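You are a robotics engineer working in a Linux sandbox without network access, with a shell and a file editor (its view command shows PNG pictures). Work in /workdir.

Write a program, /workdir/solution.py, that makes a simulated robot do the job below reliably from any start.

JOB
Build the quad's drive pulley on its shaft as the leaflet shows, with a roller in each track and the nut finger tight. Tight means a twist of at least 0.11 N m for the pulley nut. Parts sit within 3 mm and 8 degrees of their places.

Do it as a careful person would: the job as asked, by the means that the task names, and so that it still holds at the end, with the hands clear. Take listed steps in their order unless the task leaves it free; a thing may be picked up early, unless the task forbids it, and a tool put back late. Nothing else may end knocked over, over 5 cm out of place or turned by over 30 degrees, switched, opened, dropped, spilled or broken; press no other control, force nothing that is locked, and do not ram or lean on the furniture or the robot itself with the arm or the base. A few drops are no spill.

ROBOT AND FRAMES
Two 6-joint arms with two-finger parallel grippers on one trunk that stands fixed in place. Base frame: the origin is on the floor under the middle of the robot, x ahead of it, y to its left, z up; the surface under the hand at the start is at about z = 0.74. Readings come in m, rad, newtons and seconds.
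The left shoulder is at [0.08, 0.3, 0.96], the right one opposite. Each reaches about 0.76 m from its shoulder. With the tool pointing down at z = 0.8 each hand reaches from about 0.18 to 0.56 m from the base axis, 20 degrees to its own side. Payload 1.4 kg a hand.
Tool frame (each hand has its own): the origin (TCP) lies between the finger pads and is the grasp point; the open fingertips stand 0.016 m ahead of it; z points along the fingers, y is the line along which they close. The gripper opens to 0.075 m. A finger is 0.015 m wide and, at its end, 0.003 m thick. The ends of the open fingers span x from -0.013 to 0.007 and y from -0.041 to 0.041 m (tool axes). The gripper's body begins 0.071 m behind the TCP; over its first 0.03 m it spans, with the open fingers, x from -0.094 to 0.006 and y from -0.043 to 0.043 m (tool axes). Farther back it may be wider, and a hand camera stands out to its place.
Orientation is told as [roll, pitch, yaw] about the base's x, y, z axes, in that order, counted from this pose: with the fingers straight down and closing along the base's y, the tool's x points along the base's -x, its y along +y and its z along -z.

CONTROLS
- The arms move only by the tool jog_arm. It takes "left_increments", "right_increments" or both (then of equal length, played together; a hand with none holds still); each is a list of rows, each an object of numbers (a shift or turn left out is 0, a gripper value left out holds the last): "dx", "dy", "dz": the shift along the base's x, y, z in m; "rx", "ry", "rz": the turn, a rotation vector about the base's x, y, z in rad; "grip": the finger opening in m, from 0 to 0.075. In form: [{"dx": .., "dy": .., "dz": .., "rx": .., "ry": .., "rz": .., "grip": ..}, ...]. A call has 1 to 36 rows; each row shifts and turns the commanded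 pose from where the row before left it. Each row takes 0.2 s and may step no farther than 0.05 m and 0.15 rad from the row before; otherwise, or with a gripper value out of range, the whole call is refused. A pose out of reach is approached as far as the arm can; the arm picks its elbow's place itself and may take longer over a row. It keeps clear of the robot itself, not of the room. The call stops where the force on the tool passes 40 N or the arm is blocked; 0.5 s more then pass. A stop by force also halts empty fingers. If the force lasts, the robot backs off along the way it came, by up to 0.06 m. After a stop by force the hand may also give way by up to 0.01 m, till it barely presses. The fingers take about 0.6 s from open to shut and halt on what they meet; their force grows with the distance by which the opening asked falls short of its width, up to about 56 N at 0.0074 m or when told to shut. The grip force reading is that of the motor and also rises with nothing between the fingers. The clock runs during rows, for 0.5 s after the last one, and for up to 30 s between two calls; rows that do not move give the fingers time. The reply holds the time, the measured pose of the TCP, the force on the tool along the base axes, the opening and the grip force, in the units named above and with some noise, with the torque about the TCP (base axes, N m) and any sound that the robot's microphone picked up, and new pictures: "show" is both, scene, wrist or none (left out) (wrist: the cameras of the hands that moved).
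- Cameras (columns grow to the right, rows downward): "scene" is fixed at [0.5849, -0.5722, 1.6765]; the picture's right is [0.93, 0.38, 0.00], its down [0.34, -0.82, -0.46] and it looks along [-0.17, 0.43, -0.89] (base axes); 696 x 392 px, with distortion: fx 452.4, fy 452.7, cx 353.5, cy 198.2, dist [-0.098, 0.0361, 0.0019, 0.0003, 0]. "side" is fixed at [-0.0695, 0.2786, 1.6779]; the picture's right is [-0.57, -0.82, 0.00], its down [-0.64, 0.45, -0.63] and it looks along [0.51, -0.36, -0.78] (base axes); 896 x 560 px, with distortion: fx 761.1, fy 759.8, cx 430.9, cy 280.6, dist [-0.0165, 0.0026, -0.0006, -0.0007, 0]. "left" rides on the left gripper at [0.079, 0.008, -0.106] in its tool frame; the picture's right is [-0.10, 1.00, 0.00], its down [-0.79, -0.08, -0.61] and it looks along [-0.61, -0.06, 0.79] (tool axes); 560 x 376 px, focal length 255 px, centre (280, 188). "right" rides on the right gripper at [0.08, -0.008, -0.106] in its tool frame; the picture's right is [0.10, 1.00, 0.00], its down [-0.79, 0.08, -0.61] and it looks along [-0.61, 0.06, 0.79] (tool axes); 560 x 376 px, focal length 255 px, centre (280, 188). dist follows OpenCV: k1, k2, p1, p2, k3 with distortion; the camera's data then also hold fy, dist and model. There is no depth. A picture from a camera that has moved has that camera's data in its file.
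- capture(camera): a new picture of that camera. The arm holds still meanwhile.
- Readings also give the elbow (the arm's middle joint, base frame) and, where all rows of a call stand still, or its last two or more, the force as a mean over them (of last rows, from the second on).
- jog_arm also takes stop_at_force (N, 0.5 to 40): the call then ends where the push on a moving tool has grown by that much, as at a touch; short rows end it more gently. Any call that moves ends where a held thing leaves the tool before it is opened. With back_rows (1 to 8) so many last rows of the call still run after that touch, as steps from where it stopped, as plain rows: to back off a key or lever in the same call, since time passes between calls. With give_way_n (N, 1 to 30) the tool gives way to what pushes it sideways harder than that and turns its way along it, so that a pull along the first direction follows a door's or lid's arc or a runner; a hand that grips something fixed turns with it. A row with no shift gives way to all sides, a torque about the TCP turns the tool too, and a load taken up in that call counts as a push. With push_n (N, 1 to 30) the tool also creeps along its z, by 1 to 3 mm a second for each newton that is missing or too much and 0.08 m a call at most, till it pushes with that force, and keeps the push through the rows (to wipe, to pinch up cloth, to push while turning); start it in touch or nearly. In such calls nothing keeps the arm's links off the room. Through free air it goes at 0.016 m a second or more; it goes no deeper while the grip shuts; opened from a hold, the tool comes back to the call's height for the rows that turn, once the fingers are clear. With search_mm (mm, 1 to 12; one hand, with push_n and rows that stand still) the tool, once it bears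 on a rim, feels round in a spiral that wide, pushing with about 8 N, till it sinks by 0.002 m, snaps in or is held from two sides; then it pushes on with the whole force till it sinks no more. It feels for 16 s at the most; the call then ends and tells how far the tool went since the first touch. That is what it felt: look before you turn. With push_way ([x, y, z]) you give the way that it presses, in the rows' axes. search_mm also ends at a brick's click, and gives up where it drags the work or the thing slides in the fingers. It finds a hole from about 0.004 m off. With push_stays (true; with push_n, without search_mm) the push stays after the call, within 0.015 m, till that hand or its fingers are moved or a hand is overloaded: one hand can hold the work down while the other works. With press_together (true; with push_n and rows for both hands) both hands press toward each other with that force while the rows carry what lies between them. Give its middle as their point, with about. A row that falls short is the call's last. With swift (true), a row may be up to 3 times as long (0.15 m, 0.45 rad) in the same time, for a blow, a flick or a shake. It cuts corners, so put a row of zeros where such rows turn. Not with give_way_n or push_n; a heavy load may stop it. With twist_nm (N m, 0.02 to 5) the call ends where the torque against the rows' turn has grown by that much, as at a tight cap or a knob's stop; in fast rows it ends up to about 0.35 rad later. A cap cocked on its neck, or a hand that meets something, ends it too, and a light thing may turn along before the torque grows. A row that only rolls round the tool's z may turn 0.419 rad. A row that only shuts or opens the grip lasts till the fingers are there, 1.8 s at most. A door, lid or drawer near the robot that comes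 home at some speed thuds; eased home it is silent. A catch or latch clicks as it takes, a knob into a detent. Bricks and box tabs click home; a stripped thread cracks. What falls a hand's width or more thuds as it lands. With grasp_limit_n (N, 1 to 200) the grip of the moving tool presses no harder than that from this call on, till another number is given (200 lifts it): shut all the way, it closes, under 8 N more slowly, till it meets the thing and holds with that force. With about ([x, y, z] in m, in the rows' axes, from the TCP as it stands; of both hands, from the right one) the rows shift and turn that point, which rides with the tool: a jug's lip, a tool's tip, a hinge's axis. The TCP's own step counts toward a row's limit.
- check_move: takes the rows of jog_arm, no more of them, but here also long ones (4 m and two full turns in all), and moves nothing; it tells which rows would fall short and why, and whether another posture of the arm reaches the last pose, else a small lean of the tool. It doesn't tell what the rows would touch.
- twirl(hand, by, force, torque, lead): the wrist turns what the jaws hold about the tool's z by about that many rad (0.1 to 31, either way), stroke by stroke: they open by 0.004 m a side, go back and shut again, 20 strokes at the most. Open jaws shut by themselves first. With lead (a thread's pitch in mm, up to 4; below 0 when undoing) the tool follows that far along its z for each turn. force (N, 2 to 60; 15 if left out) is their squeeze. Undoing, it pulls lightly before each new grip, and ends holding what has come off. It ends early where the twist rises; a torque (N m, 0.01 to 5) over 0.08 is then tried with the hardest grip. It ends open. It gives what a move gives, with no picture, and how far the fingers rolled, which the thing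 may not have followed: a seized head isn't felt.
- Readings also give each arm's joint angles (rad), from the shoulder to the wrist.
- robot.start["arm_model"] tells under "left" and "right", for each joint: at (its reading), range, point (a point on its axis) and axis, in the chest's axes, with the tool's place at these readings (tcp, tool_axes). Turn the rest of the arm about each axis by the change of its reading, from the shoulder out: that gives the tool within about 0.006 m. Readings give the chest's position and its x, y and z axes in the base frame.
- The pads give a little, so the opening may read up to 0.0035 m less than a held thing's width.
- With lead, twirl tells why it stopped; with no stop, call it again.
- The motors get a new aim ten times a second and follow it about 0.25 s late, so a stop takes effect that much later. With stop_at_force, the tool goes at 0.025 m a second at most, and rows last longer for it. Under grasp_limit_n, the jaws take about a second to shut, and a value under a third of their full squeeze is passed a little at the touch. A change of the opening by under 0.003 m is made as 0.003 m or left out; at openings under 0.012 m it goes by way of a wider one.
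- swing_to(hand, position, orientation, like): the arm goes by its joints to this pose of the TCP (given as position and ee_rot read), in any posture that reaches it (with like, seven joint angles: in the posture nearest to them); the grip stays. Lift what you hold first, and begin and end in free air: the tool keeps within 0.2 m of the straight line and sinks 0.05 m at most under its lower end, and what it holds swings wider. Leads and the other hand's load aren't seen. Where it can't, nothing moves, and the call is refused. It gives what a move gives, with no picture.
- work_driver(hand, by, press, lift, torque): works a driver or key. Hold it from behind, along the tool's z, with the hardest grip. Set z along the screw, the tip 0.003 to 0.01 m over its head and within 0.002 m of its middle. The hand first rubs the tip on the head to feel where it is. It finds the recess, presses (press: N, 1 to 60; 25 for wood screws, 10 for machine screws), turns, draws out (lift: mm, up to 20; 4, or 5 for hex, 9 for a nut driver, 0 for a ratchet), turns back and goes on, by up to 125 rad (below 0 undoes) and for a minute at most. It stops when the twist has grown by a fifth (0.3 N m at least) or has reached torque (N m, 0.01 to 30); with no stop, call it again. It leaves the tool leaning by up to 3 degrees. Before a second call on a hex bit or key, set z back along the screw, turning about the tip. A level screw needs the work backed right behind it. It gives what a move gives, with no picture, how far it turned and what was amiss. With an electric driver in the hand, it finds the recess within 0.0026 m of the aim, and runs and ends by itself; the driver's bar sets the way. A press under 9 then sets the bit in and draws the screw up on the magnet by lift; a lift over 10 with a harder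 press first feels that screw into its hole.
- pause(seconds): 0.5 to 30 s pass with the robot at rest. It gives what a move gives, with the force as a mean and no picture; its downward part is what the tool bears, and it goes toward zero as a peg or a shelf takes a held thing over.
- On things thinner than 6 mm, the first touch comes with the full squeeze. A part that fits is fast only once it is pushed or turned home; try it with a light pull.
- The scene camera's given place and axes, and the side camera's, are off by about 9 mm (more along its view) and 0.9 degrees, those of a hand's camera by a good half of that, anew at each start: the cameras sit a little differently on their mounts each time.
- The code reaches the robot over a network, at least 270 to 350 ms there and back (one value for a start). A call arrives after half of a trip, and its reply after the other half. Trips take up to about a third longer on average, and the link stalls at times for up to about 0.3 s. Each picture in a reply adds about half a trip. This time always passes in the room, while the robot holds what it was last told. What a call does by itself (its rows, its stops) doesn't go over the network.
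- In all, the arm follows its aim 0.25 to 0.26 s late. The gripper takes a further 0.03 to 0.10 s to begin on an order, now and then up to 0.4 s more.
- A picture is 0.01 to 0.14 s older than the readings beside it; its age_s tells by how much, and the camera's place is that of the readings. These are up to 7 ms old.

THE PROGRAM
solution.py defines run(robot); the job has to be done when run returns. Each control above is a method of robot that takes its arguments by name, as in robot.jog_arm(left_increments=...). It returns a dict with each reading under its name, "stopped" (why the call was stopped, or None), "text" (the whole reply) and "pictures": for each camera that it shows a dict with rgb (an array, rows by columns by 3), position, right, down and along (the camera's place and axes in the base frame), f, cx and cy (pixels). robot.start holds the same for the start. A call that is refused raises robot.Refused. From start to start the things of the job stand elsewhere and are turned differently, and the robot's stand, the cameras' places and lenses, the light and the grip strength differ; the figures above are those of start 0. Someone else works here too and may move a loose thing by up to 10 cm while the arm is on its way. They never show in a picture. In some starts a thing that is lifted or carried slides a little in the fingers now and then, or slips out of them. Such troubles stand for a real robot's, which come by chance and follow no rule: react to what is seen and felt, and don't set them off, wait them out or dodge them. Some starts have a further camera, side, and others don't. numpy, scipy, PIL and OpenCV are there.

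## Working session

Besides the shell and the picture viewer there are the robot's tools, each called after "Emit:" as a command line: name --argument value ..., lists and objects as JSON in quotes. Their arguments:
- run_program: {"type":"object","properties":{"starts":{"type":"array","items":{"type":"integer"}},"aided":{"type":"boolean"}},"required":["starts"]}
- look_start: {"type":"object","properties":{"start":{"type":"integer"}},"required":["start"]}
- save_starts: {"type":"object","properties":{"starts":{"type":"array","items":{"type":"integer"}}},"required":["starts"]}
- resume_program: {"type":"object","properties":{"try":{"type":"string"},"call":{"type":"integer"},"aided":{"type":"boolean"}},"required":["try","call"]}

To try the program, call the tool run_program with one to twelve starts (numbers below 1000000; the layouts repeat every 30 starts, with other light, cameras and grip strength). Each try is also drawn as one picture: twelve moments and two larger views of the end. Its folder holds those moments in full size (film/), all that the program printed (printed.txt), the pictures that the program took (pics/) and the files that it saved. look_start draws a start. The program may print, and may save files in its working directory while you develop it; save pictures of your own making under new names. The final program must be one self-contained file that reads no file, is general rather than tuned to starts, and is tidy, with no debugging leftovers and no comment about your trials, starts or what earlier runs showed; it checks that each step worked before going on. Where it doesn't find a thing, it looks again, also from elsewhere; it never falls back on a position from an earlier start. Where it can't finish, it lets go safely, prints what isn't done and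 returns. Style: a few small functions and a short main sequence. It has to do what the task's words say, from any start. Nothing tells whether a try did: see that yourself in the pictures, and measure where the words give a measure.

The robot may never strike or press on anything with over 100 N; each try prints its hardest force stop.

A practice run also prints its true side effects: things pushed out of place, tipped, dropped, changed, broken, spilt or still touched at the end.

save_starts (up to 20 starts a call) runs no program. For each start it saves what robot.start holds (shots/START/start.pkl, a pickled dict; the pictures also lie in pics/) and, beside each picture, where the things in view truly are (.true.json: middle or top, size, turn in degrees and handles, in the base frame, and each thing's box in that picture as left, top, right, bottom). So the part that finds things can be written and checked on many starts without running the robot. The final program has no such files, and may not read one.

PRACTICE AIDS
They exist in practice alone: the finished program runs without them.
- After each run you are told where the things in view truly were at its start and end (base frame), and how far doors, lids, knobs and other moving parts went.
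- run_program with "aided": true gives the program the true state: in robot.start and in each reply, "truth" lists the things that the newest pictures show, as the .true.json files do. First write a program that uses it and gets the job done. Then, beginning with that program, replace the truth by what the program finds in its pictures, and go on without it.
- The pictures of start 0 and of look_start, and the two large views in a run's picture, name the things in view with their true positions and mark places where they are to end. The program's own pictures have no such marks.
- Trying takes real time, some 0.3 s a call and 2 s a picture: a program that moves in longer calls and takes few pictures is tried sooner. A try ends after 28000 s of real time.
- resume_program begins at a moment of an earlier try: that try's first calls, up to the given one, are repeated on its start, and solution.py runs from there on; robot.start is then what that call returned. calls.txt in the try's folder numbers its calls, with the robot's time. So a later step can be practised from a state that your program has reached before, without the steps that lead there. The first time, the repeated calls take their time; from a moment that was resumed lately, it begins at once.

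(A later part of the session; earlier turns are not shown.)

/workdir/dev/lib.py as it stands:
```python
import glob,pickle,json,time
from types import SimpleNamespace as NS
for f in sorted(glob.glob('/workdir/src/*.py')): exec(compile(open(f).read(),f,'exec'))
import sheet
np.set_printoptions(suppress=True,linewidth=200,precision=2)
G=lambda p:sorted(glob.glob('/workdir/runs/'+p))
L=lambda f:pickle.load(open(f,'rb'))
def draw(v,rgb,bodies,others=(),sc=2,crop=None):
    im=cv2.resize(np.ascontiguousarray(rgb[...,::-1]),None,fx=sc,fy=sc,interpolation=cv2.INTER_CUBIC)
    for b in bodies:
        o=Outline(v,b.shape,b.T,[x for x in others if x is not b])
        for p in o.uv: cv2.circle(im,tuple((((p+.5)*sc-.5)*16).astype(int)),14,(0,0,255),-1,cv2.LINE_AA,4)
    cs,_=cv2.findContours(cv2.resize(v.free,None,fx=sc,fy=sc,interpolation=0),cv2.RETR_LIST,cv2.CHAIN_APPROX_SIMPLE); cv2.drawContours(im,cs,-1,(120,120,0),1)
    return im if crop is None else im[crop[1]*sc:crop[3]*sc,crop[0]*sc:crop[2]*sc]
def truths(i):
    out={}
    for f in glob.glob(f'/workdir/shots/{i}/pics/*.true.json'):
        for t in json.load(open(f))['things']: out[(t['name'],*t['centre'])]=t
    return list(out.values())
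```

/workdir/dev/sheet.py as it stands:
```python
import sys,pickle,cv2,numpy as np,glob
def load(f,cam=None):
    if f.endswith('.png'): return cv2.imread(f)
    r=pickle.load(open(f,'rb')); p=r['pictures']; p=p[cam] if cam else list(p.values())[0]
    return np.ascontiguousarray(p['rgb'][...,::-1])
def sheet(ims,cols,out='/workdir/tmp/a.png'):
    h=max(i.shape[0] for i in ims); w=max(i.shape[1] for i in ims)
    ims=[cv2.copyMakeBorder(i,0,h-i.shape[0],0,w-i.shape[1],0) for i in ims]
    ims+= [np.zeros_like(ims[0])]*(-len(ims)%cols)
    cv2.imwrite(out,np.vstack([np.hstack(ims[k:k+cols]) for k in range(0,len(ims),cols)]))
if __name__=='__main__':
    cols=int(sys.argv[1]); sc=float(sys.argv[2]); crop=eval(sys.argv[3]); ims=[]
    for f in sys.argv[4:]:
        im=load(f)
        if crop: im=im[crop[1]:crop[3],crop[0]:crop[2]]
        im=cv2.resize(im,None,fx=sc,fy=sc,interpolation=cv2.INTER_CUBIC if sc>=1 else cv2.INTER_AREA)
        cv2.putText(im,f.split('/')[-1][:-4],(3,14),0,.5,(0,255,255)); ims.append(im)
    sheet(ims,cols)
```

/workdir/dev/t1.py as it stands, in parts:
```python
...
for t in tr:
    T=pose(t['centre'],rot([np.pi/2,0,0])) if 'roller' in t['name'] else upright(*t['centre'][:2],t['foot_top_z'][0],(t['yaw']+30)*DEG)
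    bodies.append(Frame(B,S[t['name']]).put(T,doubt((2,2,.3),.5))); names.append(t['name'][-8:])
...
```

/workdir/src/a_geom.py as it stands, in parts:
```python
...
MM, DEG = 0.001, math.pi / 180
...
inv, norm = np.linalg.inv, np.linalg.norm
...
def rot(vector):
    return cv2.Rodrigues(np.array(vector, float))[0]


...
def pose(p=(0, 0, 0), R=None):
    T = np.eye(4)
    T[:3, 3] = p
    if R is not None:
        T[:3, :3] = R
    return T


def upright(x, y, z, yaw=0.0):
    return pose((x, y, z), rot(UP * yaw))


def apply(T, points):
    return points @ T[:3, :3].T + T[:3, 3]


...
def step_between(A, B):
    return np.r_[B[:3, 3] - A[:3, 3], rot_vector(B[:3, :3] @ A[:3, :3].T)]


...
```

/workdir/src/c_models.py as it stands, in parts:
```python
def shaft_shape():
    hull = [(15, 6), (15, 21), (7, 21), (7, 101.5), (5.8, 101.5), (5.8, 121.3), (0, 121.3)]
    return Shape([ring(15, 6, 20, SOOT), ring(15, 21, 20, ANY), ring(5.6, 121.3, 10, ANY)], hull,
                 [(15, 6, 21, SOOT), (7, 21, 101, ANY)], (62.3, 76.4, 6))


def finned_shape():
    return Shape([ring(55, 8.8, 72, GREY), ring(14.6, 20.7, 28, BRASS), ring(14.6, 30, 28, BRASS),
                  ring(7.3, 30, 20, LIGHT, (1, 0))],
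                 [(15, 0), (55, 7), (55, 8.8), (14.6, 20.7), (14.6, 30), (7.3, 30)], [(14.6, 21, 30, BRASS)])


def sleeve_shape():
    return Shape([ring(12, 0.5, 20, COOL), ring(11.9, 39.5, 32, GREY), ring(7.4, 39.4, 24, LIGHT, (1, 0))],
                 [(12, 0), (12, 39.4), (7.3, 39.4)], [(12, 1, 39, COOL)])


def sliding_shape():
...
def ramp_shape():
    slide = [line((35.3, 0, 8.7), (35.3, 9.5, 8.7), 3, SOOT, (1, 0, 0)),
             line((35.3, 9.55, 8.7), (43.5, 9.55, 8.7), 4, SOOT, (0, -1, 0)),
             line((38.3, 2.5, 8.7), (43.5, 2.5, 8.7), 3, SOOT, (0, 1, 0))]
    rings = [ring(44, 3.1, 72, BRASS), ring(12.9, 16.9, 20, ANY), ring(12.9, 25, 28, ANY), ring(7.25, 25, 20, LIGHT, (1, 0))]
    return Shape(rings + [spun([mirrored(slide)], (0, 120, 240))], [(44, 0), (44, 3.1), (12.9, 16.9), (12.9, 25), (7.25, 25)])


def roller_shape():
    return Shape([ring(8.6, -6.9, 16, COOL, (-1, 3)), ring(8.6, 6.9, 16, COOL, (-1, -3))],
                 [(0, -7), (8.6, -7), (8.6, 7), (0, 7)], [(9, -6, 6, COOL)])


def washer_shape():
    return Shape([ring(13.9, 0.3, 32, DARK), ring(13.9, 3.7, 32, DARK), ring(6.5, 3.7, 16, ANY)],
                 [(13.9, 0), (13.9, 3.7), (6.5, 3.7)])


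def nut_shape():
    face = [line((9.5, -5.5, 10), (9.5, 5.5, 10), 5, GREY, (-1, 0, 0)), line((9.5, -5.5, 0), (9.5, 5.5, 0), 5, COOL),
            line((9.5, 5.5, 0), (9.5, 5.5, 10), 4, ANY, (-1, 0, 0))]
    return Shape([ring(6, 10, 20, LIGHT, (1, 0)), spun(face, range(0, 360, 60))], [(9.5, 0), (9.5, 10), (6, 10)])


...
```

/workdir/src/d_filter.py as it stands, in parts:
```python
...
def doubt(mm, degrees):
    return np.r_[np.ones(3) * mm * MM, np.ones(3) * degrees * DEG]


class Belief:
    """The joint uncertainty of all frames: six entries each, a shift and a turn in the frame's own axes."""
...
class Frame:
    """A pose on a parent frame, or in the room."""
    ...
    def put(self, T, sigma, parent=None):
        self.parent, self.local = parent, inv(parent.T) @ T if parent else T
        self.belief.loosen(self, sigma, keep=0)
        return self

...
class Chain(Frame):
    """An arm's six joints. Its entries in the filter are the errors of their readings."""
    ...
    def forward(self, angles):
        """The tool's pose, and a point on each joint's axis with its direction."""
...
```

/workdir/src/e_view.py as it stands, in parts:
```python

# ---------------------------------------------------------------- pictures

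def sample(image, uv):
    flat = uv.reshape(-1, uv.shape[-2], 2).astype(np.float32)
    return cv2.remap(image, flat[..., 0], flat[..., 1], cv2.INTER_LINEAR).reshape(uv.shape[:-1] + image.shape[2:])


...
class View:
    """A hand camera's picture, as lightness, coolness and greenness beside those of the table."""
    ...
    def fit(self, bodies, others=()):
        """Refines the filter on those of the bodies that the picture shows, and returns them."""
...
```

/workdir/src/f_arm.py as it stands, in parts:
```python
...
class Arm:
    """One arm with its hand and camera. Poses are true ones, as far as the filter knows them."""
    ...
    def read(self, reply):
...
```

Emit:
run_program --starts '[0,1,2,3,5,6,7,9,11,14,16,22]'

```text
start 0: the program ran to its end; ended at 21 s after 10 calls; force stops 0; side effects: none; picture: runs/009_start0/film.png
truly, at the start (base frame, m): finned sheave middle [0.262, -0.067, 0.755], turned 99.0 degrees; pulley sleeve middle [0.431, 0.247, 0.76], turned -31.0 degrees; sliding sheave middle [0.494, 0.05, 0.759], turned 72.0 degrees; roller weight middle [0.405, -0.231, 0.757], turned 0.0 degrees; roller weight middle [0.405, -0.275, 0.757], turned 0.0 degrees; roller weight middle [0.405, -0.319, 0.757], turned 0.0 degrees; roller weight middle [0.449, -0.231, 0.757], turned 0.0 degrees; roller weight middle [0.449, -0.275, 0.757], turned 0.0 degrees; roller weight middle [0.449, -0.319, 0.757], turned 0.0 degrees; ramp plate middle [0.591, -0.316, 0.752], turned 152.0 degrees; pulley washer middle [0.418, -0.397, 0.758], turned -90.0 degrees; pulley nut middle [0.418, -0.453, 0.761], turned -90.0 degrees
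truly, at the end (base frame, m): finned sheave middle [0.262, -0.067, 0.755], turned 99.0 degrees; pulley sleeve middle [0.431, 0.247, 0.76], turned -31.0 degrees; sliding sheave middle [0.494, 0.05, 0.759], turned 72.0 degrees; roller weight middle [0.405, -0.231, 0.757], turned 0.0 degrees; roller weight middle [0.405, -0.275, 0.757], turned 0.0 degrees; roller weight middle [0.405, -0.319, 0.757], turned 0.0 degrees; roller weight middle [0.449, -0.231, 0.757], turned 0.0 degrees; roller weight middle [0.449, -0.275, 0.757], turned 0.0 degrees; roller weight middle [0.449, -0.319, 0.757], turned 0.0 degrees; ramp plate middle [0.591, -0.316, 0.752], turned 152.0 degrees; pulley washer middle [0.418, -0.397, 0.758], turned -90.0 degrees; pulley nut middle [0.418, -0.453, 0.761], turned -90.0 degrees

start 1: the program ran to its end; ended at 22 s after 10 calls; force stops 0; side effects: none; picture: runs/009_start1/film.png
truly, at the start (base frame, m): finned sheave middle [0.487, 0.387, 0.755], turned 43.0 degrees; pulley sleeve middle [0.387, 0.062, 0.76], turned -26.0 degrees; sliding sheave middle [0.601, 0.017, 0.759], turned -89.0 degrees; roller weight middle [0.455, -0.131, 0.757], turned 0.0 degrees; roller weight middle [0.455, -0.175, 0.757], turned 0.0 degrees; roller weight middle [0.455, -0.219, 0.757], turned 0.0 degrees; roller weight middle [0.499, -0.131, 0.757], turned 0.0 degrees; roller weight middle [0.499, -0.175, 0.757], turned 0.0 degrees; roller weight middle [0.499, -0.219, 0.757], turned 0.0 degrees; ramp plate middle [0.605, -0.347, 0.752], turned -19.0 degrees; pulley washer middle [0.468, -0.297, 0.758], turned -90.0 degrees; pulley nut middle [0.469, -0.353, 0.761], turned -92.0 degrees
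truly, at the end (base frame, m): finned sheave middle [0.487, 0.387, 0.755], turned 43.0 degrees; pulley sleeve middle [0.387, 0.062, 0.76], turned -26.0 degrees; sliding sheave middle [0.601, 0.017, 0.759], turned -89.0 degrees; roller weight middle [0.455, -0.131, 0.757], turned 0.0 degrees; roller weight middle [0.455, -0.175, 0.757], turned 0.0 degrees; roller weight middle [0.455, -0.219, 0.757], turned 0.0 degrees; roller weight middle [0.499, -0.131, 0.757], turned 0.0 degrees; roller weight middle [0.499, -0.175, 0.757], turned 0.0 degrees; roller weight middle [0.499, -0.219, 0.757], turned 0.0 degrees; ramp plate middle [0.605, -0.347, 0.752], turned -19.0 degrees; pulley washer middle [0.468, -0.297, 0.758], turned -90.0 degrees; pulley nut middle [0.469, -0.353, 0.761], turned -92.0 degrees

start 2: the program ran to its end; ended at 21 s after 10 calls; force stops 0; side effects: none; picture: runs/009_start2/film.png
truly, at the start (base frame, m): finned sheave middle [0.639, -0.136, 0.755], turned -179.0 degrees; pulley sleeve middle [0.497, 0.347, 0.76], turned 107.0 degrees; sliding sheave middle [0.554, 0.189, 0.759], turned 57.0 degrees; roller weight middle [0.455, -0.131, 0.757], turned 0.0 degrees; roller weight middle [0.455, -0.175, 0.757], turned 0.0 degrees; roller weight middle [0.455, -0.219, 0.757], turned 0.0 degrees; roller weight middle [0.499, -0.131, 0.757], turned 0.0 degrees; roller weight middle [0.499, -0.175, 0.757], turned 0.0 degrees; roller weight middle [0.499, -0.219, 0.757], turned 0.0 degrees; ramp plate middle [0.33, 0.007, 0.752], turned 114.0 degrees; pulley washer middle [0.468, -0.297, 0.758], turned -90.0 degrees; pulley nut middle [0.463, -0.335, 0.757], turned -90.0 degrees
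truly, at the end (base frame, m): finned sheave middle [0.639, -0.136, 0.755], turned -179.0 degrees; pulley sleeve middle [0.497, 0.347, 0.76], turned 107.0 degrees; sliding sheave middle [0.554, 0.189, 0.759], turned 57.0 degrees; roller weight middle [0.455, -0.131, 0.757], turned 0.0 degrees; roller weight middle [0.455, -0.175, 0.757], turned 0.0 degrees; roller weight middle [0.455, -0.219, 0.757], turned 0.0 degrees; roller weight middle [0.499, -0.131, 0.757], turned 0.0 degrees; roller weight middle [0.499, -0.175, 0.757], turned 0.0 degrees; roller weight middle [0.499, -0.219, 0.757], turned 0.0 degrees; ramp plate middle [0.33, 0.007, 0.752], turned 114.0 degrees; pulley washer middle [0.468, -0.297, 0.758], turned -90.0 degrees; pulley nut middle [0.463, -0.335, 0.757], turned -90.0 degrees

start 3: the program ran to its end; ended at 20 s after 10 calls; force stops 0; side effects: none; picture: runs/009_start3/film.png
truly, at the start (base frame, m): finned sheave middle [0.415, 0.244, 0.755], turned -78.0 degrees; pulley sleeve middle [0.528, 0.213, 0.76], turned -10.0 degrees; sliding sheave middle [0.629, 0.261, 0.759], turned 177.0 degrees; roller weight middle [0.455, -0.081, 0.757], turned 0.0 degrees; roller weight middle [0.455, -0.125, 0.757], turned 0.0 degrees; roller weight middle [0.455, -0.169, 0.757], turned 0.0 degrees; roller weight middle [0.499, -0.081, 0.757], turned 0.0 degrees; roller weight middle [0.499, -0.125, 0.757], turned 0.0 degrees; roller weight middle [0.499, -0.169, 0.757], turned 0.0 degrees; ramp plate middle [0.356, -0.016, 0.752], turned 157.0 degrees; pulley washer middle [0.468, -0.247, 0.758], turned -90.0 degrees; pulley nut middle [0.474, -0.286, 0.757], turned -87.0 degrees
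truly, at the end (base frame, m): finned sheave middle [0.415, 0.244, 0.755], turned -78.0 degrees; pulley sleeve middle [0.528, 0.213, 0.76], turned -10.0 degrees; sliding sheave middle [0.629, 0.261, 0.759], turned 177.0 degrees; roller weight middle [0.455, -0.081, 0.757], turned 0.0 degrees; roller weight middle [0.455, -0.125, 0.757], turned 0.0 degrees; roller weight middle [0.455, -0.169, 0.757], turned 0.0 degrees; roller weight middle [0.499, -0.081, 0.757], turned 0.0 degrees; roller weight middle [0.499, -0.125, 0.757], turned 0.0 degrees; roller weight middle [0.499, -0.169, 0.757], turned 0.0 degrees; ramp plate middle [0.356, -0.016, 0.752], turned 157.0 degrees; pulley washer middle [0.468, -0.247, 0.758], turned -90.0 degrees; pulley nut middle [0.474, -0.286, 0.757], turned -87.0 degrees

start 5: the program ran to its end; ended at 21 s after 10 calls; force stops 0; side effects: none; picture: runs/009_start5/film.png
truly, at the start (base frame, m): finned sheave middle [0.397, 0.192, 0.755], turned 145.0 degrees; pulley sleeve middle [0.596, 0.209, 0.76], turned -164.0 degrees; sliding sheave middle [0.512, 0.361, 0.759], turned -3.0 degrees; roller weight middle [0.455, -0.131, 0.757], turned 0.0 degrees; roller weight middle [0.455, -0.175, 0.757], turned 0.0 degrees; roller weight middle [0.455, -0.219, 0.757], turned 0.0 degrees; roller weight middle [0.499, -0.131, 0.757], turned 0.0 degrees; roller weight middle [0.499, -0.175, 0.757], turned 0.0 degrees; roller weight middle [0.499, -0.219, 0.757], turned 0.0 degrees; ramp plate middle [0.671, -0.167, 0.752], turned 134.0 degrees; pulley washer middle [0.468, -0.297, 0.758], turned -90.0 degrees; pulley nut middle [0.468, -0.353, 0.761], turned -90.0 degrees
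truly, at the end (base frame, m): finned sheave middle [0.397, 0.192, 0.755], turned 145.0 degrees; pulley sleeve middle [0.596, 0.209, 0.76], turned -164.0 degrees; sliding sheave middle [0.512, 0.361, 0.759], turned -3.0 degrees; roller weight middle [0.455, -0.131, 0.757], turned 0.0 degrees; roller weight middle [0.455, -0.175, 0.757], turned 0.0 degrees; roller weight middle [0.455, -0.219, 0.757], turned 0.0 degrees; roller weight middle [0.499, -0.131, 0.757], turned 0.0 degrees; roller weight middle [0.499, -0.175, 0.757], turned 0.0 degrees; roller weight middle [0.499, -0.219, 0.757], turned 0.0 degrees; ramp plate middle [0.671, -0.167, 0.752], turned 134.0 degrees; pulley washer middle [0.468, -0.297, 0.758], turned -90.0 degrees; pulley nut middle [0.468, -0.353, 0.761], turned -90.0 degrees

start 6: the program ran to its end; ended at 19 s after 10 calls; force stops 0; side effects: none; picture: runs/009_start6/film.png
truly, at the start (base frame, m): finned sheave middle [0.399, 0.243, 0.755], turned 167.0 degrees; pulley sleeve middle [0.378, -0.044, 0.76], turned -9.0 degrees; sliding sheave middle [0.662, -0.177, 0.759], turned 86.0 degrees; roller weight middle [0.455, -0.231, 0.757], turned 0.0 degrees; roller weight middle [0.455, -0.275, 0.757], turned 0.0 degrees; roller weight middle [0.455, -0.319, 0.757], turned 0.0 degrees; roller weight middle [0.499, -0.231, 0.757], turned 0.0 degrees; roller weight middle [0.499, -0.275, 0.757], turned 0.0 degrees; roller weight middle [0.499, -0.319, 0.757], turned 0.0 degrees; ramp plate middle [0.346, -0.189, 0.752], turned -160.0 degrees; pulley washer middle [0.468, -0.397, 0.758], turned -90.0 degrees; pulley nut middle [0.468, -0.452, 0.761], turned -83.0 degrees; pulley leaflet middle [0.681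, 0.141, 0.873], turned -83.0 degrees
truly, at the end (base frame, m): finned sheave middle [0.399, 0.243, 0.755], turned 167.0 degrees; pulley sleeve middle [0.378, -0.044, 0.76], turned -9.0 degrees; sliding sheave middle [0.662, -0.177, 0.759], turned 86.0 degrees; roller weight middle [0.455, -0.231, 0.757], turned 0.0 degrees; roller weight middle [0.455, -0.275, 0.757], turned 0.0 degrees; roller weight middle [0.455, -0.319, 0.757], turned 0.0 degrees; roller weight middle [0.499, -0.231, 0.757], turned 0.0 degrees; roller weight middle [0.499, -0.275, 0.757], turned 0.0 degrees; roller weight middle [0.499, -0.319, 0.757], turned 0.0 degrees; ramp plate middle [0.346, -0.189, 0.752], turned -160.0 degrees; pulley washer middle [0.468, -0.397, 0.758], turned -90.0 degrees; pulley nut middle [0.468, -0.452, 0.761], turned -83.0 degrees

start 7: the program ran to its end; ended at 20 s after 10 calls; force stops 0; side effects: none; picture: runs/009_start7/film.png
truly, at the start (base frame, m): finned sheave middle [0.433, 0.385, 0.755], turned -130.0 degrees; pulley sleeve middle [0.59, 0.4, 0.76], turned 38.0 degrees; sliding sheave middle [0.51, 0.221, 0.759], turned -111.0 degrees; roller weight middle [0.455, -0.081, 0.757], turned 0.0 degrees; roller weight middle [0.455, -0.125, 0.757], turned 0.0 degrees; roller weight middle [0.455, -0.169, 0.757], turned 0.0 degrees; roller weight middle [0.499, -0.081, 0.757], turned 0.0 degrees; roller weight middle [0.499, -0.125, 0.757], turned 0.0 degrees; roller weight middle [0.499, -0.169, 0.757], turned 0.0 degrees; ramp plate middle [0.616, -0.089, 0.752], turned 178.0 degrees; pulley washer middle [0.468, -0.247, 0.758], turned -90.0 degrees; pulley nut middle [0.469, -0.304, 0.761], turned -85.0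 degrees
truly, at the end (base frame, m): finned sheave middle [0.433, 0.385, 0.755], turned -130.0 degrees; pulley sleeve middle [0.59, 0.4, 0.76], turned 38.0 degrees; sliding sheave middle [0.51, 0.221, 0.759], turned -111.0 degrees; roller weight middle [0.455, -0.081, 0.757], turned 0.0 degrees; roller weight middle [0.455, -0.125, 0.757], turned 0.0 degrees; roller weight middle [0.455, -0.169, 0.757], turned 0.0 degrees; roller weight middle [0.499, -0.081, 0.757], turned 0.0 degrees; roller weight middle [0.499, -0.125, 0.757], turned 0.0 degrees; roller weight middle [0.499, -0.169, 0.757], turned 0.0 degrees; ramp plate middle [0.616, -0.089, 0.752], turned 178.0 degrees; pulley washer middle [0.468, -0.247, 0.758], turned -90.0 degrees; pulley nut middle [0.469, -0.304, 0.761], turned -85.0 degrees

start 9: the program ran to its end; ended at 20 s after 10 calls; force stops 0; side effects: none; picture: runs/009_start9/film.png
truly, at the start (base frame, m): finned sheave middle [0.531, 0.203, 0.755], turned -110.0 degrees; pulley sleeve middle [0.473, 0.388, 0.76], turned 88.0 degrees; sliding sheave middle [0.638, 0.053, 0.759], turned 5.0 degrees; roller weight middle [0.455, -0.131, 0.757], turned 0.0 degrees; roller weight middle [0.455, -0.175, 0.757], turned 0.0 degrees; roller weight middle [0.455, -0.219, 0.757], turned 0.0 degrees; roller weight middle [0.499, -0.131, 0.757], turned 0.0 degrees; roller weight middle [0.499, -0.175, 0.757], turned 0.0 degrees; roller weight middle [0.499, -0.219, 0.757], turned 0.0 degrees; ramp plate middle [0.628, -0.134, 0.752], turned -102.0 degrees; pulley washer middle [0.468, -0.297, 0.758], turned -90.0 degrees; pulley nut middle [0.467, -0.337, 0.757], turned -88.0 degrees
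truly, at the end (base frame, m): finned sheave middle [0.531, 0.203, 0.755], turned -110.0 degrees; pulley sleeve middle [0.473, 0.388, 0.76], turned 88.0 degrees; sliding sheave middle [0.638, 0.053, 0.759], turned 5.0 degrees; roller weight middle [0.455, -0.131, 0.757], turned 0.0 degrees; roller weight middle [0.455, -0.175, 0.757], turned 0.0 degrees; roller weight middle [0.455, -0.219, 0.757], turned 0.0 degrees; roller weight middle [0.499, -0.131, 0.757], turned 0.0 degrees; roller weight middle [0.499, -0.175, 0.757], turned 0.0 degrees; roller weight middle [0.499, -0.219, 0.757], turned 0.0 degrees; ramp plate middle [0.628, -0.134, 0.752], turned -102.0 degrees; pulley washer middle [0.468, -0.297, 0.758], turned -90.0 degrees; pulley nut middle [0.467, -0.337, 0.757], turned -88.0 degrees

start 11: the program ran to its end; ended at 20 s after 10 calls; force stops 0; side effects: none; picture: runs/009_start11/film.png
truly, at the start (base frame, m): finned sheave middle [0.393, 0.219, 0.755], turned 93.0 degrees; pulley sleeve middle [0.49, 0.296, 0.76], turned -160.0 degrees; sliding sheave middle [0.327, 0.037, 0.759], turned -145.0 degrees; roller weight middle [0.455, -0.081, 0.757], turned 0.0 degrees; roller weight middle [0.455, -0.125, 0.757], turned 0.0 degrees; roller weight middle [0.455, -0.169, 0.757], turned 0.0 degrees; roller weight middle [0.499, -0.081, 0.757], turned 0.0 degrees; roller weight middle [0.499, -0.125, 0.757], turned 0.0 degrees; roller weight middle [0.499, -0.169, 0.757], turned 0.0 degrees; ramp plate middle [0.674, -0.087, 0.752], turned -18.0 degrees; pulley washer middle [0.468, -0.247, 0.758], turned -90.0 degrees; pulley nut middle [0.468, -0.303, 0.761], turned -90.0 degrees
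truly, at the end (base frame, m): finned sheave middle [0.393, 0.219, 0.755], turned 93.0 degrees; pulley sleeve middle [0.49, 0.296, 0.76], turned -160.0 degrees; sliding sheave middle [0.327, 0.037, 0.759], turned -145.0 degrees; roller weight middle [0.455, -0.081, 0.757], turned 0.0 degrees; roller weight middle [0.455, -0.125, 0.757], turned 0.0 degrees; roller weight middle [0.455, -0.169, 0.757], turned 0.0 degrees; roller weight middle [0.499, -0.081, 0.757], turned 0.0 degrees; roller weight middle [0.499, -0.125, 0.757], turned 0.0 degrees; roller weight middle [0.499, -0.169, 0.757], turned 0.0 degrees; ramp plate middle [0.674, -0.087, 0.752], turned -18.0 degrees; pulley washer middle [0.468, -0.247, 0.758], turned -90.0 degrees; pulley nut middle [0.468, -0.303, 0.761], turned -90.0 degrees; pulley leaflet middle [0.72, 0.318, 0.873], turned -111.0 degrees

start 14: the program ran to its end; ended at 21 s after 10 calls; force stops 0; side effects: none; picture: runs/009_start14/film.png
truly, at the start (base frame, m): finned sheave middle [0.436, 0.087, 0.755], turned -109.0 degrees; pulley sleeve middle [0.682, -0.117, 0.76], turned 114.0 degrees; sliding sheave middle [0.566, 0.298, 0.759], turned -69.0 degrees; roller weight middle [0.505, -0.231, 0.757], turned 0.0 degrees; roller weight middle [0.505, -0.275, 0.757], turned 0.0 degrees; roller weight middle [0.505, -0.319, 0.757], turned 0.0 degrees; roller weight middle [0.549, -0.231, 0.757], turned 0.0 degrees; roller weight middle [0.549, -0.275, 0.757], turned 0.0 degrees; roller weight middle [0.549, -0.319, 0.757], turned 0.0 degrees; ramp plate middle [0.742, -0.309, 0.752], turned 151.0 degrees; pulley washer middle [0.518, -0.397, 0.758], turned -90.0 degrees; pulley nut middle [0.518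, -0.453, 0.761], turned -90.0 degrees
truly, at the end (base frame, m): finned sheave middle [0.436, 0.087, 0.755], turned -109.0 degrees; pulley sleeve middle [0.682, -0.117, 0.76], turned 114.0 degrees; sliding sheave middle [0.566, 0.298, 0.759], turned -69.0 degrees; roller weight middle [0.505, -0.231, 0.757], turned 0.0 degrees; roller weight middle [0.505, -0.275, 0.757], turned 0.0 degrees; roller weight middle [0.505, -0.319, 0.757], turned 0.0 degrees; roller weight middle [0.549, -0.231, 0.757], turned 0.0 degrees; roller weight middle [0.549, -0.275, 0.757], turned 0.0 degrees; roller weight middle [0.549, -0.319, 0.757], turned 0.0 degrees; ramp plate middle [0.742, -0.309, 0.752], turned 151.0 degrees; pulley washer middle [0.518, -0.397, 0.758], turned -90.0 degrees; pulley nut middle [0.518, -0.453, 0.761], turned -90.0 degrees

start 16: the program ran to its end; ended at 21 s after 10 calls; force stops 0; side effects: none; picture: runs/009_start16/film.png
truly, at the start (base frame, m): finned sheave middle [0.37, 0.206, 0.755], turned 146.0 degrees; pulley sleeve middle [0.609, 0.33, 0.76], turned -104.0 degrees; sliding sheave middle [0.56, 0.175, 0.759], turned 175.0 degrees; roller weight middle [0.455, -0.131, 0.757], turned 0.0 degrees; roller weight middle [0.455, -0.175, 0.757], turned 0.0 degrees; roller weight middle [0.455, -0.219, 0.757], turned 0.0 degrees; roller weight middle [0.499, -0.131, 0.757], turned 0.0 degrees; roller weight middle [0.499, -0.175, 0.757], turned 0.0 degrees; roller weight middle [0.499, -0.219, 0.757], turned 0.0 degrees; ramp plate middle [0.703, -0.051, 0.752], turned -63.0 degrees; pulley washer middle [0.468, -0.297, 0.758], turned -90.0 degrees; pulley nut middle [0.468, -0.353, 0.761], turned -90.0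 degrees
truly, at the end (base frame, m): finned sheave middle [0.37, 0.206, 0.755], turned 146.0 degrees; pulley sleeve middle [0.609, 0.33, 0.76], turned -104.0 degrees; sliding sheave middle [0.56, 0.175, 0.759], turned 175.0 degrees; roller weight middle [0.455, -0.131, 0.757], turned 0.0 degrees; roller weight middle [0.455, -0.175, 0.757], turned 0.0 degrees; roller weight middle [0.455, -0.219, 0.757], turned 0.0 degrees; roller weight middle [0.499, -0.131, 0.757], turned 0.0 degrees; roller weight middle [0.499, -0.175, 0.757], turned 0.0 degrees; roller weight middle [0.499, -0.219, 0.757], turned 0.0 degrees; ramp plate middle [0.703, -0.051, 0.752], turned -63.0 degrees; pulley washer middle [0.468, -0.297, 0.758], turned -90.0 degrees; pulley nut middle [0.468, -0.353, 0.761], turned -90.0 degrees

start 22: the program ran to its end; ended at 22 s after 10 calls; force stops 0; side effects: none; picture: runs/009_start22/film.png
truly, at the start (base frame, m): finned sheave middle [0.39, 0.091, 0.755], turned 177.0 degrees; pulley sleeve middle [0.545, 0.126, 0.76], turned -116.0 degrees; sliding sheave middle [0.676, 0.032, 0.759], turned 73.0 degrees; roller weight middle [0.505, -0.181, 0.757], turned 0.0 degrees; roller weight middle [0.505, -0.225, 0.757], turned 0.0 degrees; roller weight middle [0.505, -0.269, 0.757], turned 0.0 degrees; roller weight middle [0.549, -0.181, 0.757], turned 0.0 degrees; roller weight middle [0.549, -0.225, 0.757], turned 0.0 degrees; roller weight middle [0.549, -0.269, 0.757], turned 0.0 degrees; ramp plate middle [0.363, -0.049, 0.752], turned 166.0 degrees; pulley washer middle [0.518, -0.347, 0.758], turned -90.0 degrees; pulley nut middle [0.518, -0.403, 0.761], turned -90.0 degrees
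truly, at the end (base frame, m): finned sheave middle [0.39, 0.091, 0.755], turned 177.0 degrees; pulley sleeve middle [0.545, 0.126, 0.76], turned -116.0 degrees; sliding sheave middle [0.676, 0.032, 0.759], turned 73.0 degrees; roller weight middle [0.505, -0.181, 0.757], turned 0.0 degrees; roller weight middle [0.505, -0.225, 0.757], turned 0.0 degrees; roller weight middle [0.505, -0.269, 0.757], turned 0.0 degrees; roller weight middle [0.549, -0.181, 0.757], turned 0.0 degrees; roller weight middle [0.549, -0.225, 0.757], turned 0.0 degrees; roller weight middle [0.549, -0.269, 0.757], turned 0.0 degrees; ramp plate middle [0.363, -0.049, 0.752], turned 166.0 degrees; pulley washer middle [0.518, -0.347, 0.758], turned -90.0 degrees; pulley nut middle [0.518, -0.403, 0.761], turned -90.0 degrees
```

```bash
cd /workdir/dev && cat > t3.py <<'E'
from lib import *
S={'shaft':shaft_shape(),'finned sheave':finned_shape(),'pulley sleeve':sleeve_shape(),'sliding sheave':sliding_shape(),'ramp plate':ramp_shape(),'pulley washer':washer_shape(),'pulley nut':nut_shape(),'roller weight':roller_shape()}
data={}
for f in G('009*/survey.pkl'):
    i=int(f.split('start')[1].split('/')[0]); reps=L(f); st=reps[0]; B=Belief(); arms={s:Arm(NS(start=st),B,s) for s in('right','left')}
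    for s,a in arms.items(): View(st['pictures'][s],a).fit([a.fingers]); a.fingers_known=True
    tr=truths(i); ro=np.mean([t['centre'] for t in tr if 'roller' in t['name']],0); tr=[t for t in tr if t['name'] in S]
    bodies=[Frame(B,S['shaft']).put(upright(ro[0]+.021,ro[1]+.175,.74),doubt((1,1,.1),(.01,.01,.3)))]; names=['shaft']
    for t in tr:
        T=pose(t['centre'],rot([np.pi/2,0,0])) if 'roller' in t['name'] else upright(*t['centre'][:2],t['foot_top_z'][0],(t['yaw']+30)*DEG)
        bodies.append(Frame(B,S[t['name']]).put(T,doubt((.5,.5,.3),.5))); names.append(t['name'])
    out=[]
    for k in range(2):
      for r in reps[1:]:
        s=list(r['pictures'])[0]; a=arms[s]; a.read(r); v=View(r['pictures'][s],a); v.fit(bodies,bodies)
        if k: out.append(NS(side=s,rgb=r['pictures'][s]['rgb'],T=a.camera.T,free=v.free,table=a.table_colour))
    data[i]=(out,[(n,b.T) for n,b in zip(names,bodies)]); print(i,[(a.chain.errors/DEG,a.table_colour) for a in arms.values()])
pickle.dump(data,open('../tmp/survey.pkl','wb'))
sheet.sheet([np.ascontiguousarray(v.rgb[:300,:,::-1]) for v in data[11][0]+data[14][0][:4]],3)
E
python t3.py
```

```text
0 [(array([-1.15, -1.17,  1.53, -1.3 , -2.94,  0.94]), array([102.,  86.,  64.], dtype=float32)), (array([-0.5 , -2.28,  2.37, -2.78, -1.65,  0.68]), array([109.,  97.,  75.], dtype=float32))]
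1 [(array([ 0.15, -2.15,  2.24, -2.74,  0.2 ,  2.34]), array([109.,  96.,  73.], dtype=float32)), (array([ 0.19, -0.91,  0.96, -1.16,  1.12,  2.61]), array([109.,  94.,  72.], dtype=float32))]
11 [(array([ 1.12, -2.42,  2.49, -2.9 ,  1.93,  2.05]), array([144., 123.,  91.], dtype=float32)), (array([-0.42, -0.58,  0.62, -0.23, -0.49, -1.07]), array([101.,  87.,  65.], dtype=float32))]
14 [(array([-0.26,  1.66, -1.51,  2.31, -0.43, -1.33]), array([134., 111.,  82.], dtype=float32)), (array([ 0.39, -0.15,  0.98, -0.61,  1.2 , -2.63]), array([139., 114.,  85.], dtype=float32))]
16 [(array([ 0.21, -0.49,  0.57, -0.68,  0.3 , -0.22]), array([110.,  94.,  74.], dtype=float32)), (array([ 1.56, -5.47,  5.85, -6.43,  3.64,  5.27]), array([109.,  97.,  77.], dtype=float32))]
2 [(array([-0.2 , -2.55,  2.53, -2.84, -0.87,  1.95]), array([82., 76., 66.], dtype=float32)), (array([-0.75, -0.1 ,  0.08,  0.2 , -1.54, -0.87]), array([89., 83., 67.], dtype=float32))]
22 [(array([ 0.12, -1.84,  2.05, -2.04, -0.1 ,  1.33]), array([108.,  94.,  78.], dtype=float32)), (array([-0.15,  2.21, -2.44,  3.37,  1.25, -1.35]), array([135., 116.,  88.], dtype=float32))]
3 [(array([-0.02, -0.68,  0.71, -0.52, -0.46, -2.51]), array([124., 108.,  85.], dtype=float32)), (array([-0.01, -2.62,  2.45, -2.8 , -0.76, -0.98]), array([131., 116.,  93.], dtype=float32))]
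5 [(array([ 0.82, -0.49,  0.52, -0.56,  1.44, -2.2 ]), array([102.,  87.,  67.], dtype=float32)), (array([-0.97, -1.83,  2.17, -1.66, -1.68,  1.08]), array([111.,  97.,  75.], dtype=float32))]
6 [(array([ 0.55,  0.56, -0.59,  0.3 ,  1.12, -2.97]), array([127., 103.,  73.], dtype=float32)), (array([-0.69, -1.46,  1.7 , -1.5 , -1.51, -2.38]), array([118., 103.,  72.], dtype=float32))]
7 [(array([-0.09, -1.13,  1.17, -1.13, -0.66, -0.69]), array([116., 104.,  82.], dtype=float32)), (array([-0.22, -1.67,  1.89, -1.94, -0.51, -0.54]), array([117., 101.,  78.], dtype=float32))]
9 [(array([ 0.52,  0.72, -0.66,  0.63,  1.13, -2.31]), array([109.,  96.,  75.], dtype=float32)), (array([ 0.22, -0.44,  0.6 , -0.64,  0.71, -3.68]), array([104.,  90.,  68.], dtype=float32))]
```

View /workdir/tmp/a.png

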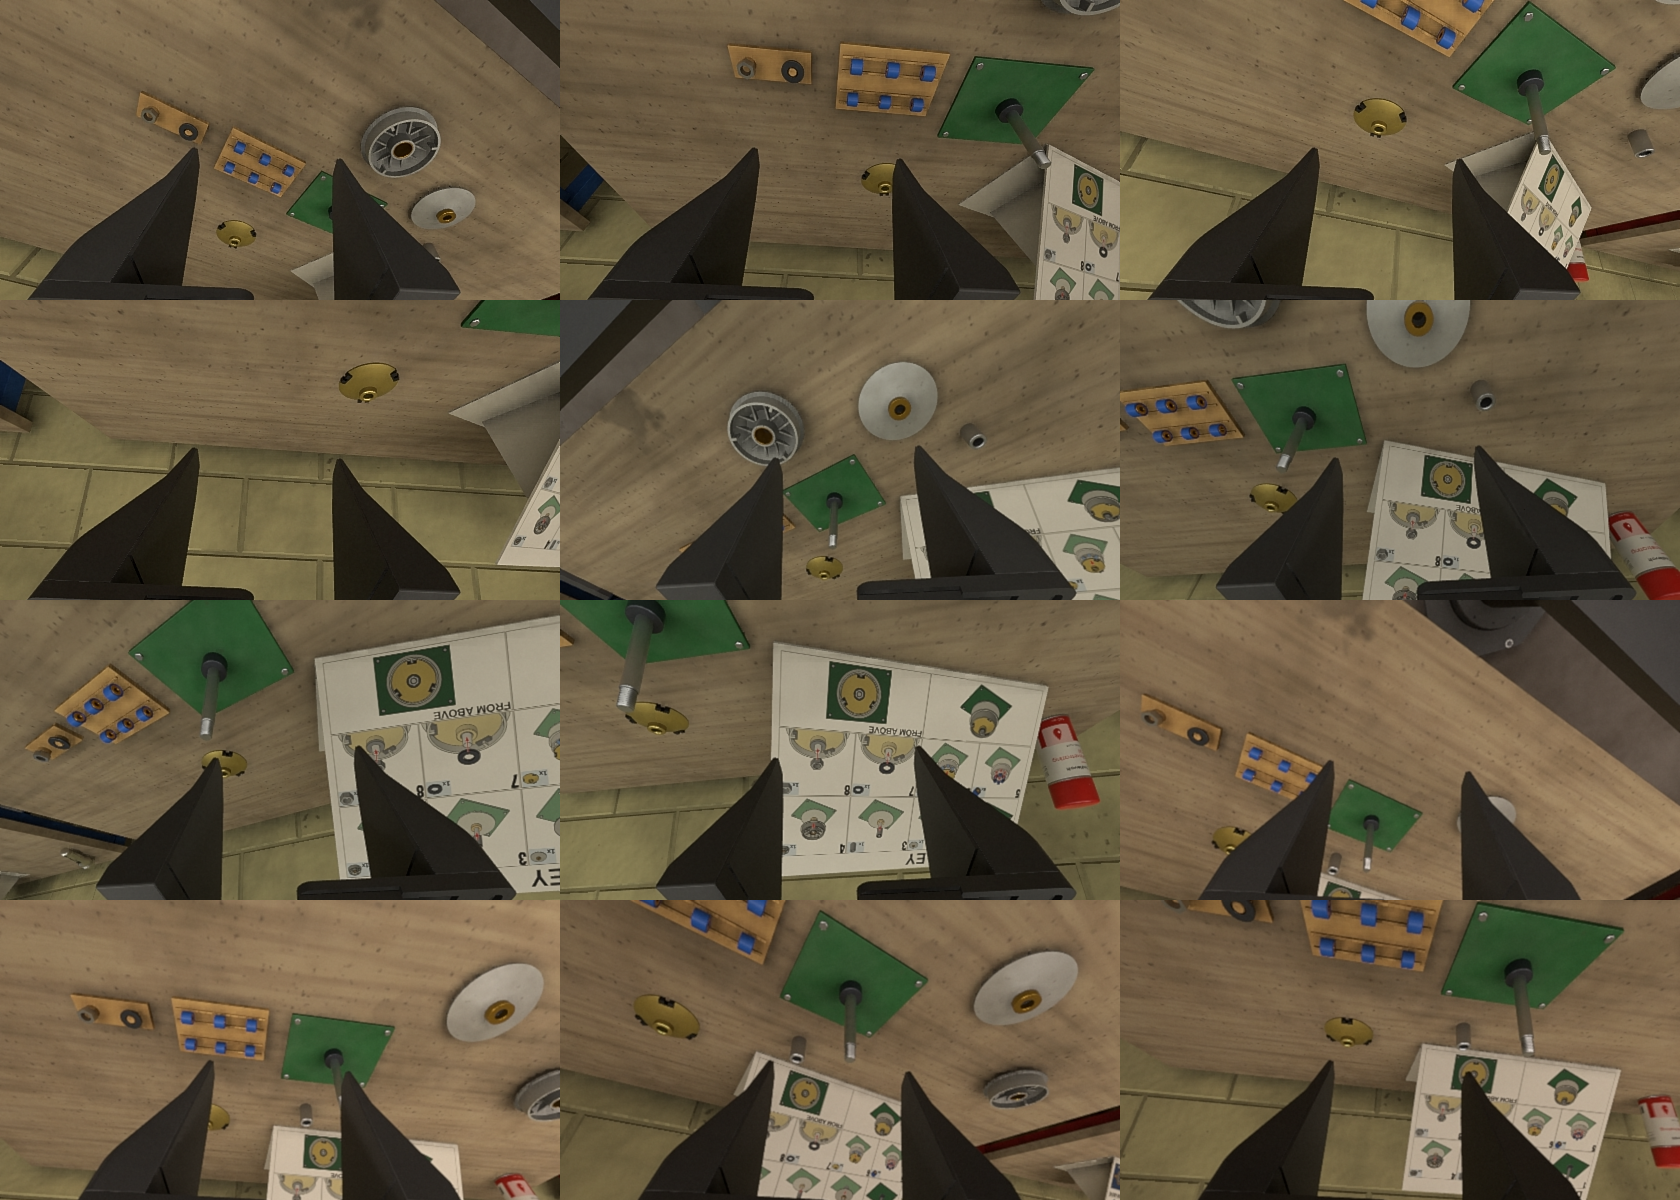

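```bash
cd /workdir/dev && cat > t4.py <<'E'
from lib import *
data=L('../tmp/survey.pkl')
def circ(r,z,n=12): a=np.arange(n)*2*np.pi/n; return np.c_[r*np.cos(a),r*np.sin(a),z+0*a]*MM
P={'plate':('shaft',circ(50,6)),'fin':('finned sheave',circ(42,12)),'finhub':('finned sheave',circ(11,30)),'finout':('finned sheave',circ(75,0)),'slid':('sliding sheave',circ(40,30)),'slidbore':('sliding sheave',circ(8,36)),'ramp':('ramp plate',circ(28,10)),
'sleeve':('pulley sleeve',circ(5,10)),'sleevetop':('pulley sleeve',circ(10,40)),'bore':('pulley sleeve',circ(3,40)),'slout':('pulley sleeve',circ(40,20)),'roller':('roller weight',circ(4,0)),'washer':('pulley washer',circ(10,4)),'pin':('pulley washer',circ(2,4)),'nut':('pulley nut',circ(6,5)),'nutout':('pulley nut',circ(16,-6))}
for name,(part,pts) in P.items():
    out=[]
    for i,(views,bodies) in data.items():
        for v in views:
            im=np.log((cv2.GaussianBlur(v.rgb.astype(np.float32),(0,0),.8)+4)/(v.table+4))@np.float32([[1/3,-1,-.5],[1/3,0,1],[1/3,1,-.5]])
            for n,T in bodies:
                if n!=part: continue
                Q=apply(inv(v.T)@T,pts); uv=255*Q[:,:2]/Q[:,2:]+[279.5,187.5]
                if (sample(v.free,uv)>0).all() and Q[:,2].min()>0: out.append(sample(im,uv))
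    o=np.array(out); print(f'{name:10}',len(o),np.median(o,(0,1)),'between',np.median(o,1).std(0),'within',o.std(1).mean(0))
st=L('../shots/0/start.pkl'); c=Chain(Belief(),st,'left')
for e in([-0.5,-2.28,2.37,-2.78,-1.65,0.68],[1.56,-5.47,5.85,-6.43,3.64,5.27],[-0.15,2.21,-2.44,3.37,1.25,-1.35],[1.12,-2.42,2.49,-2.9,1.93,2.05],[-0.75,-0.1,0.08,0.2,-1.54,-0.87]):
    print(step_between(c.forward(c.zero)[0],c.forward(c.zero+np.array(e)*DEG)[0])/doubt(1,1))
E
python t4.py
```

```text
plate      57 [-0.48  0.4   0.46] between [0.11 0.04 0.01] within [0.05 0.04 0.07]
fin        25 [ 0.19  0.25 -0.02] between [0.09 0.03 0.01] within [0.11 0.05 0.01]
finhub     38 [-0.52 -0.91  0.31] between [0.18 0.13 0.05] within [0.06 0.1  0.04]
finout     16 [-0.04 -0.01  0.  ] between [0.08 0.02 0.01] within [0.08 0.01 0.01]
slid       50 [-0.18  0.27 -0.02] between [0.13 0.04 0.01] within [0.24 0.03 0.01]
slidbore   58 [-1.58 -1.15  0.31] between [0.28 0.31 0.12] within [0.23 0.16 0.07]
ramp       44 [-0.24 -0.47  0.22] between [0.13 0.06 0.02] within [0.18 0.1  0.04]
sleeve     51 [-0.35  0.11 -0.01] between [0.1  0.05 0.01] within [0.05 0.02 0.01]
sleevetop  49 [ 0.07  0.25 -0.03] between [0.1  0.05 0.01] within [0.15 0.05 0.01]
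bore       53 [-1.13  0.28 -0.03] between [0.37 0.07 0.02] within [0.15 0.04 0.01]
slout      33 [-0.03 -0.01  0.  ] between [0.1  0.04 0.01] within [0.1  0.04 0.01]
roller     282 [-0.22  1.28 -0.09] between [0.2  0.61 0.03] within [0.2  0.38 0.08]
washer     37 [-0.69  0.32 -0.04] between [0.19 0.11 0.02] within [0.05 0.07 0.01]
pin        38 [ 0.14 -0.25  0.05] between [0.14 0.09 0.02] within [0.04 0.02 0.  ]
nut        36 [-0.29  0.08 -0.  ] between [0.13 0.06 0.02] within [0.26 0.12 0.02]
nutout     35 [-0.08 -0.33  0.06] between [0.13 0.11 0.03] within [0.2  0.16 0.03]
[ 0.92 -3.16 -1.55 -1.64 -2.69  1.15]
[ 0.86 -0.19 -4.13  3.31 -6.27  3.88]
[-3.1   5.29  2.9   1.19  3.16 -1.24]
[ 0.89 -0.79 -1.52  1.87 -2.88  0.97]
[-1.2  -0.6   0.29 -1.55  0.16 -0.11]
```

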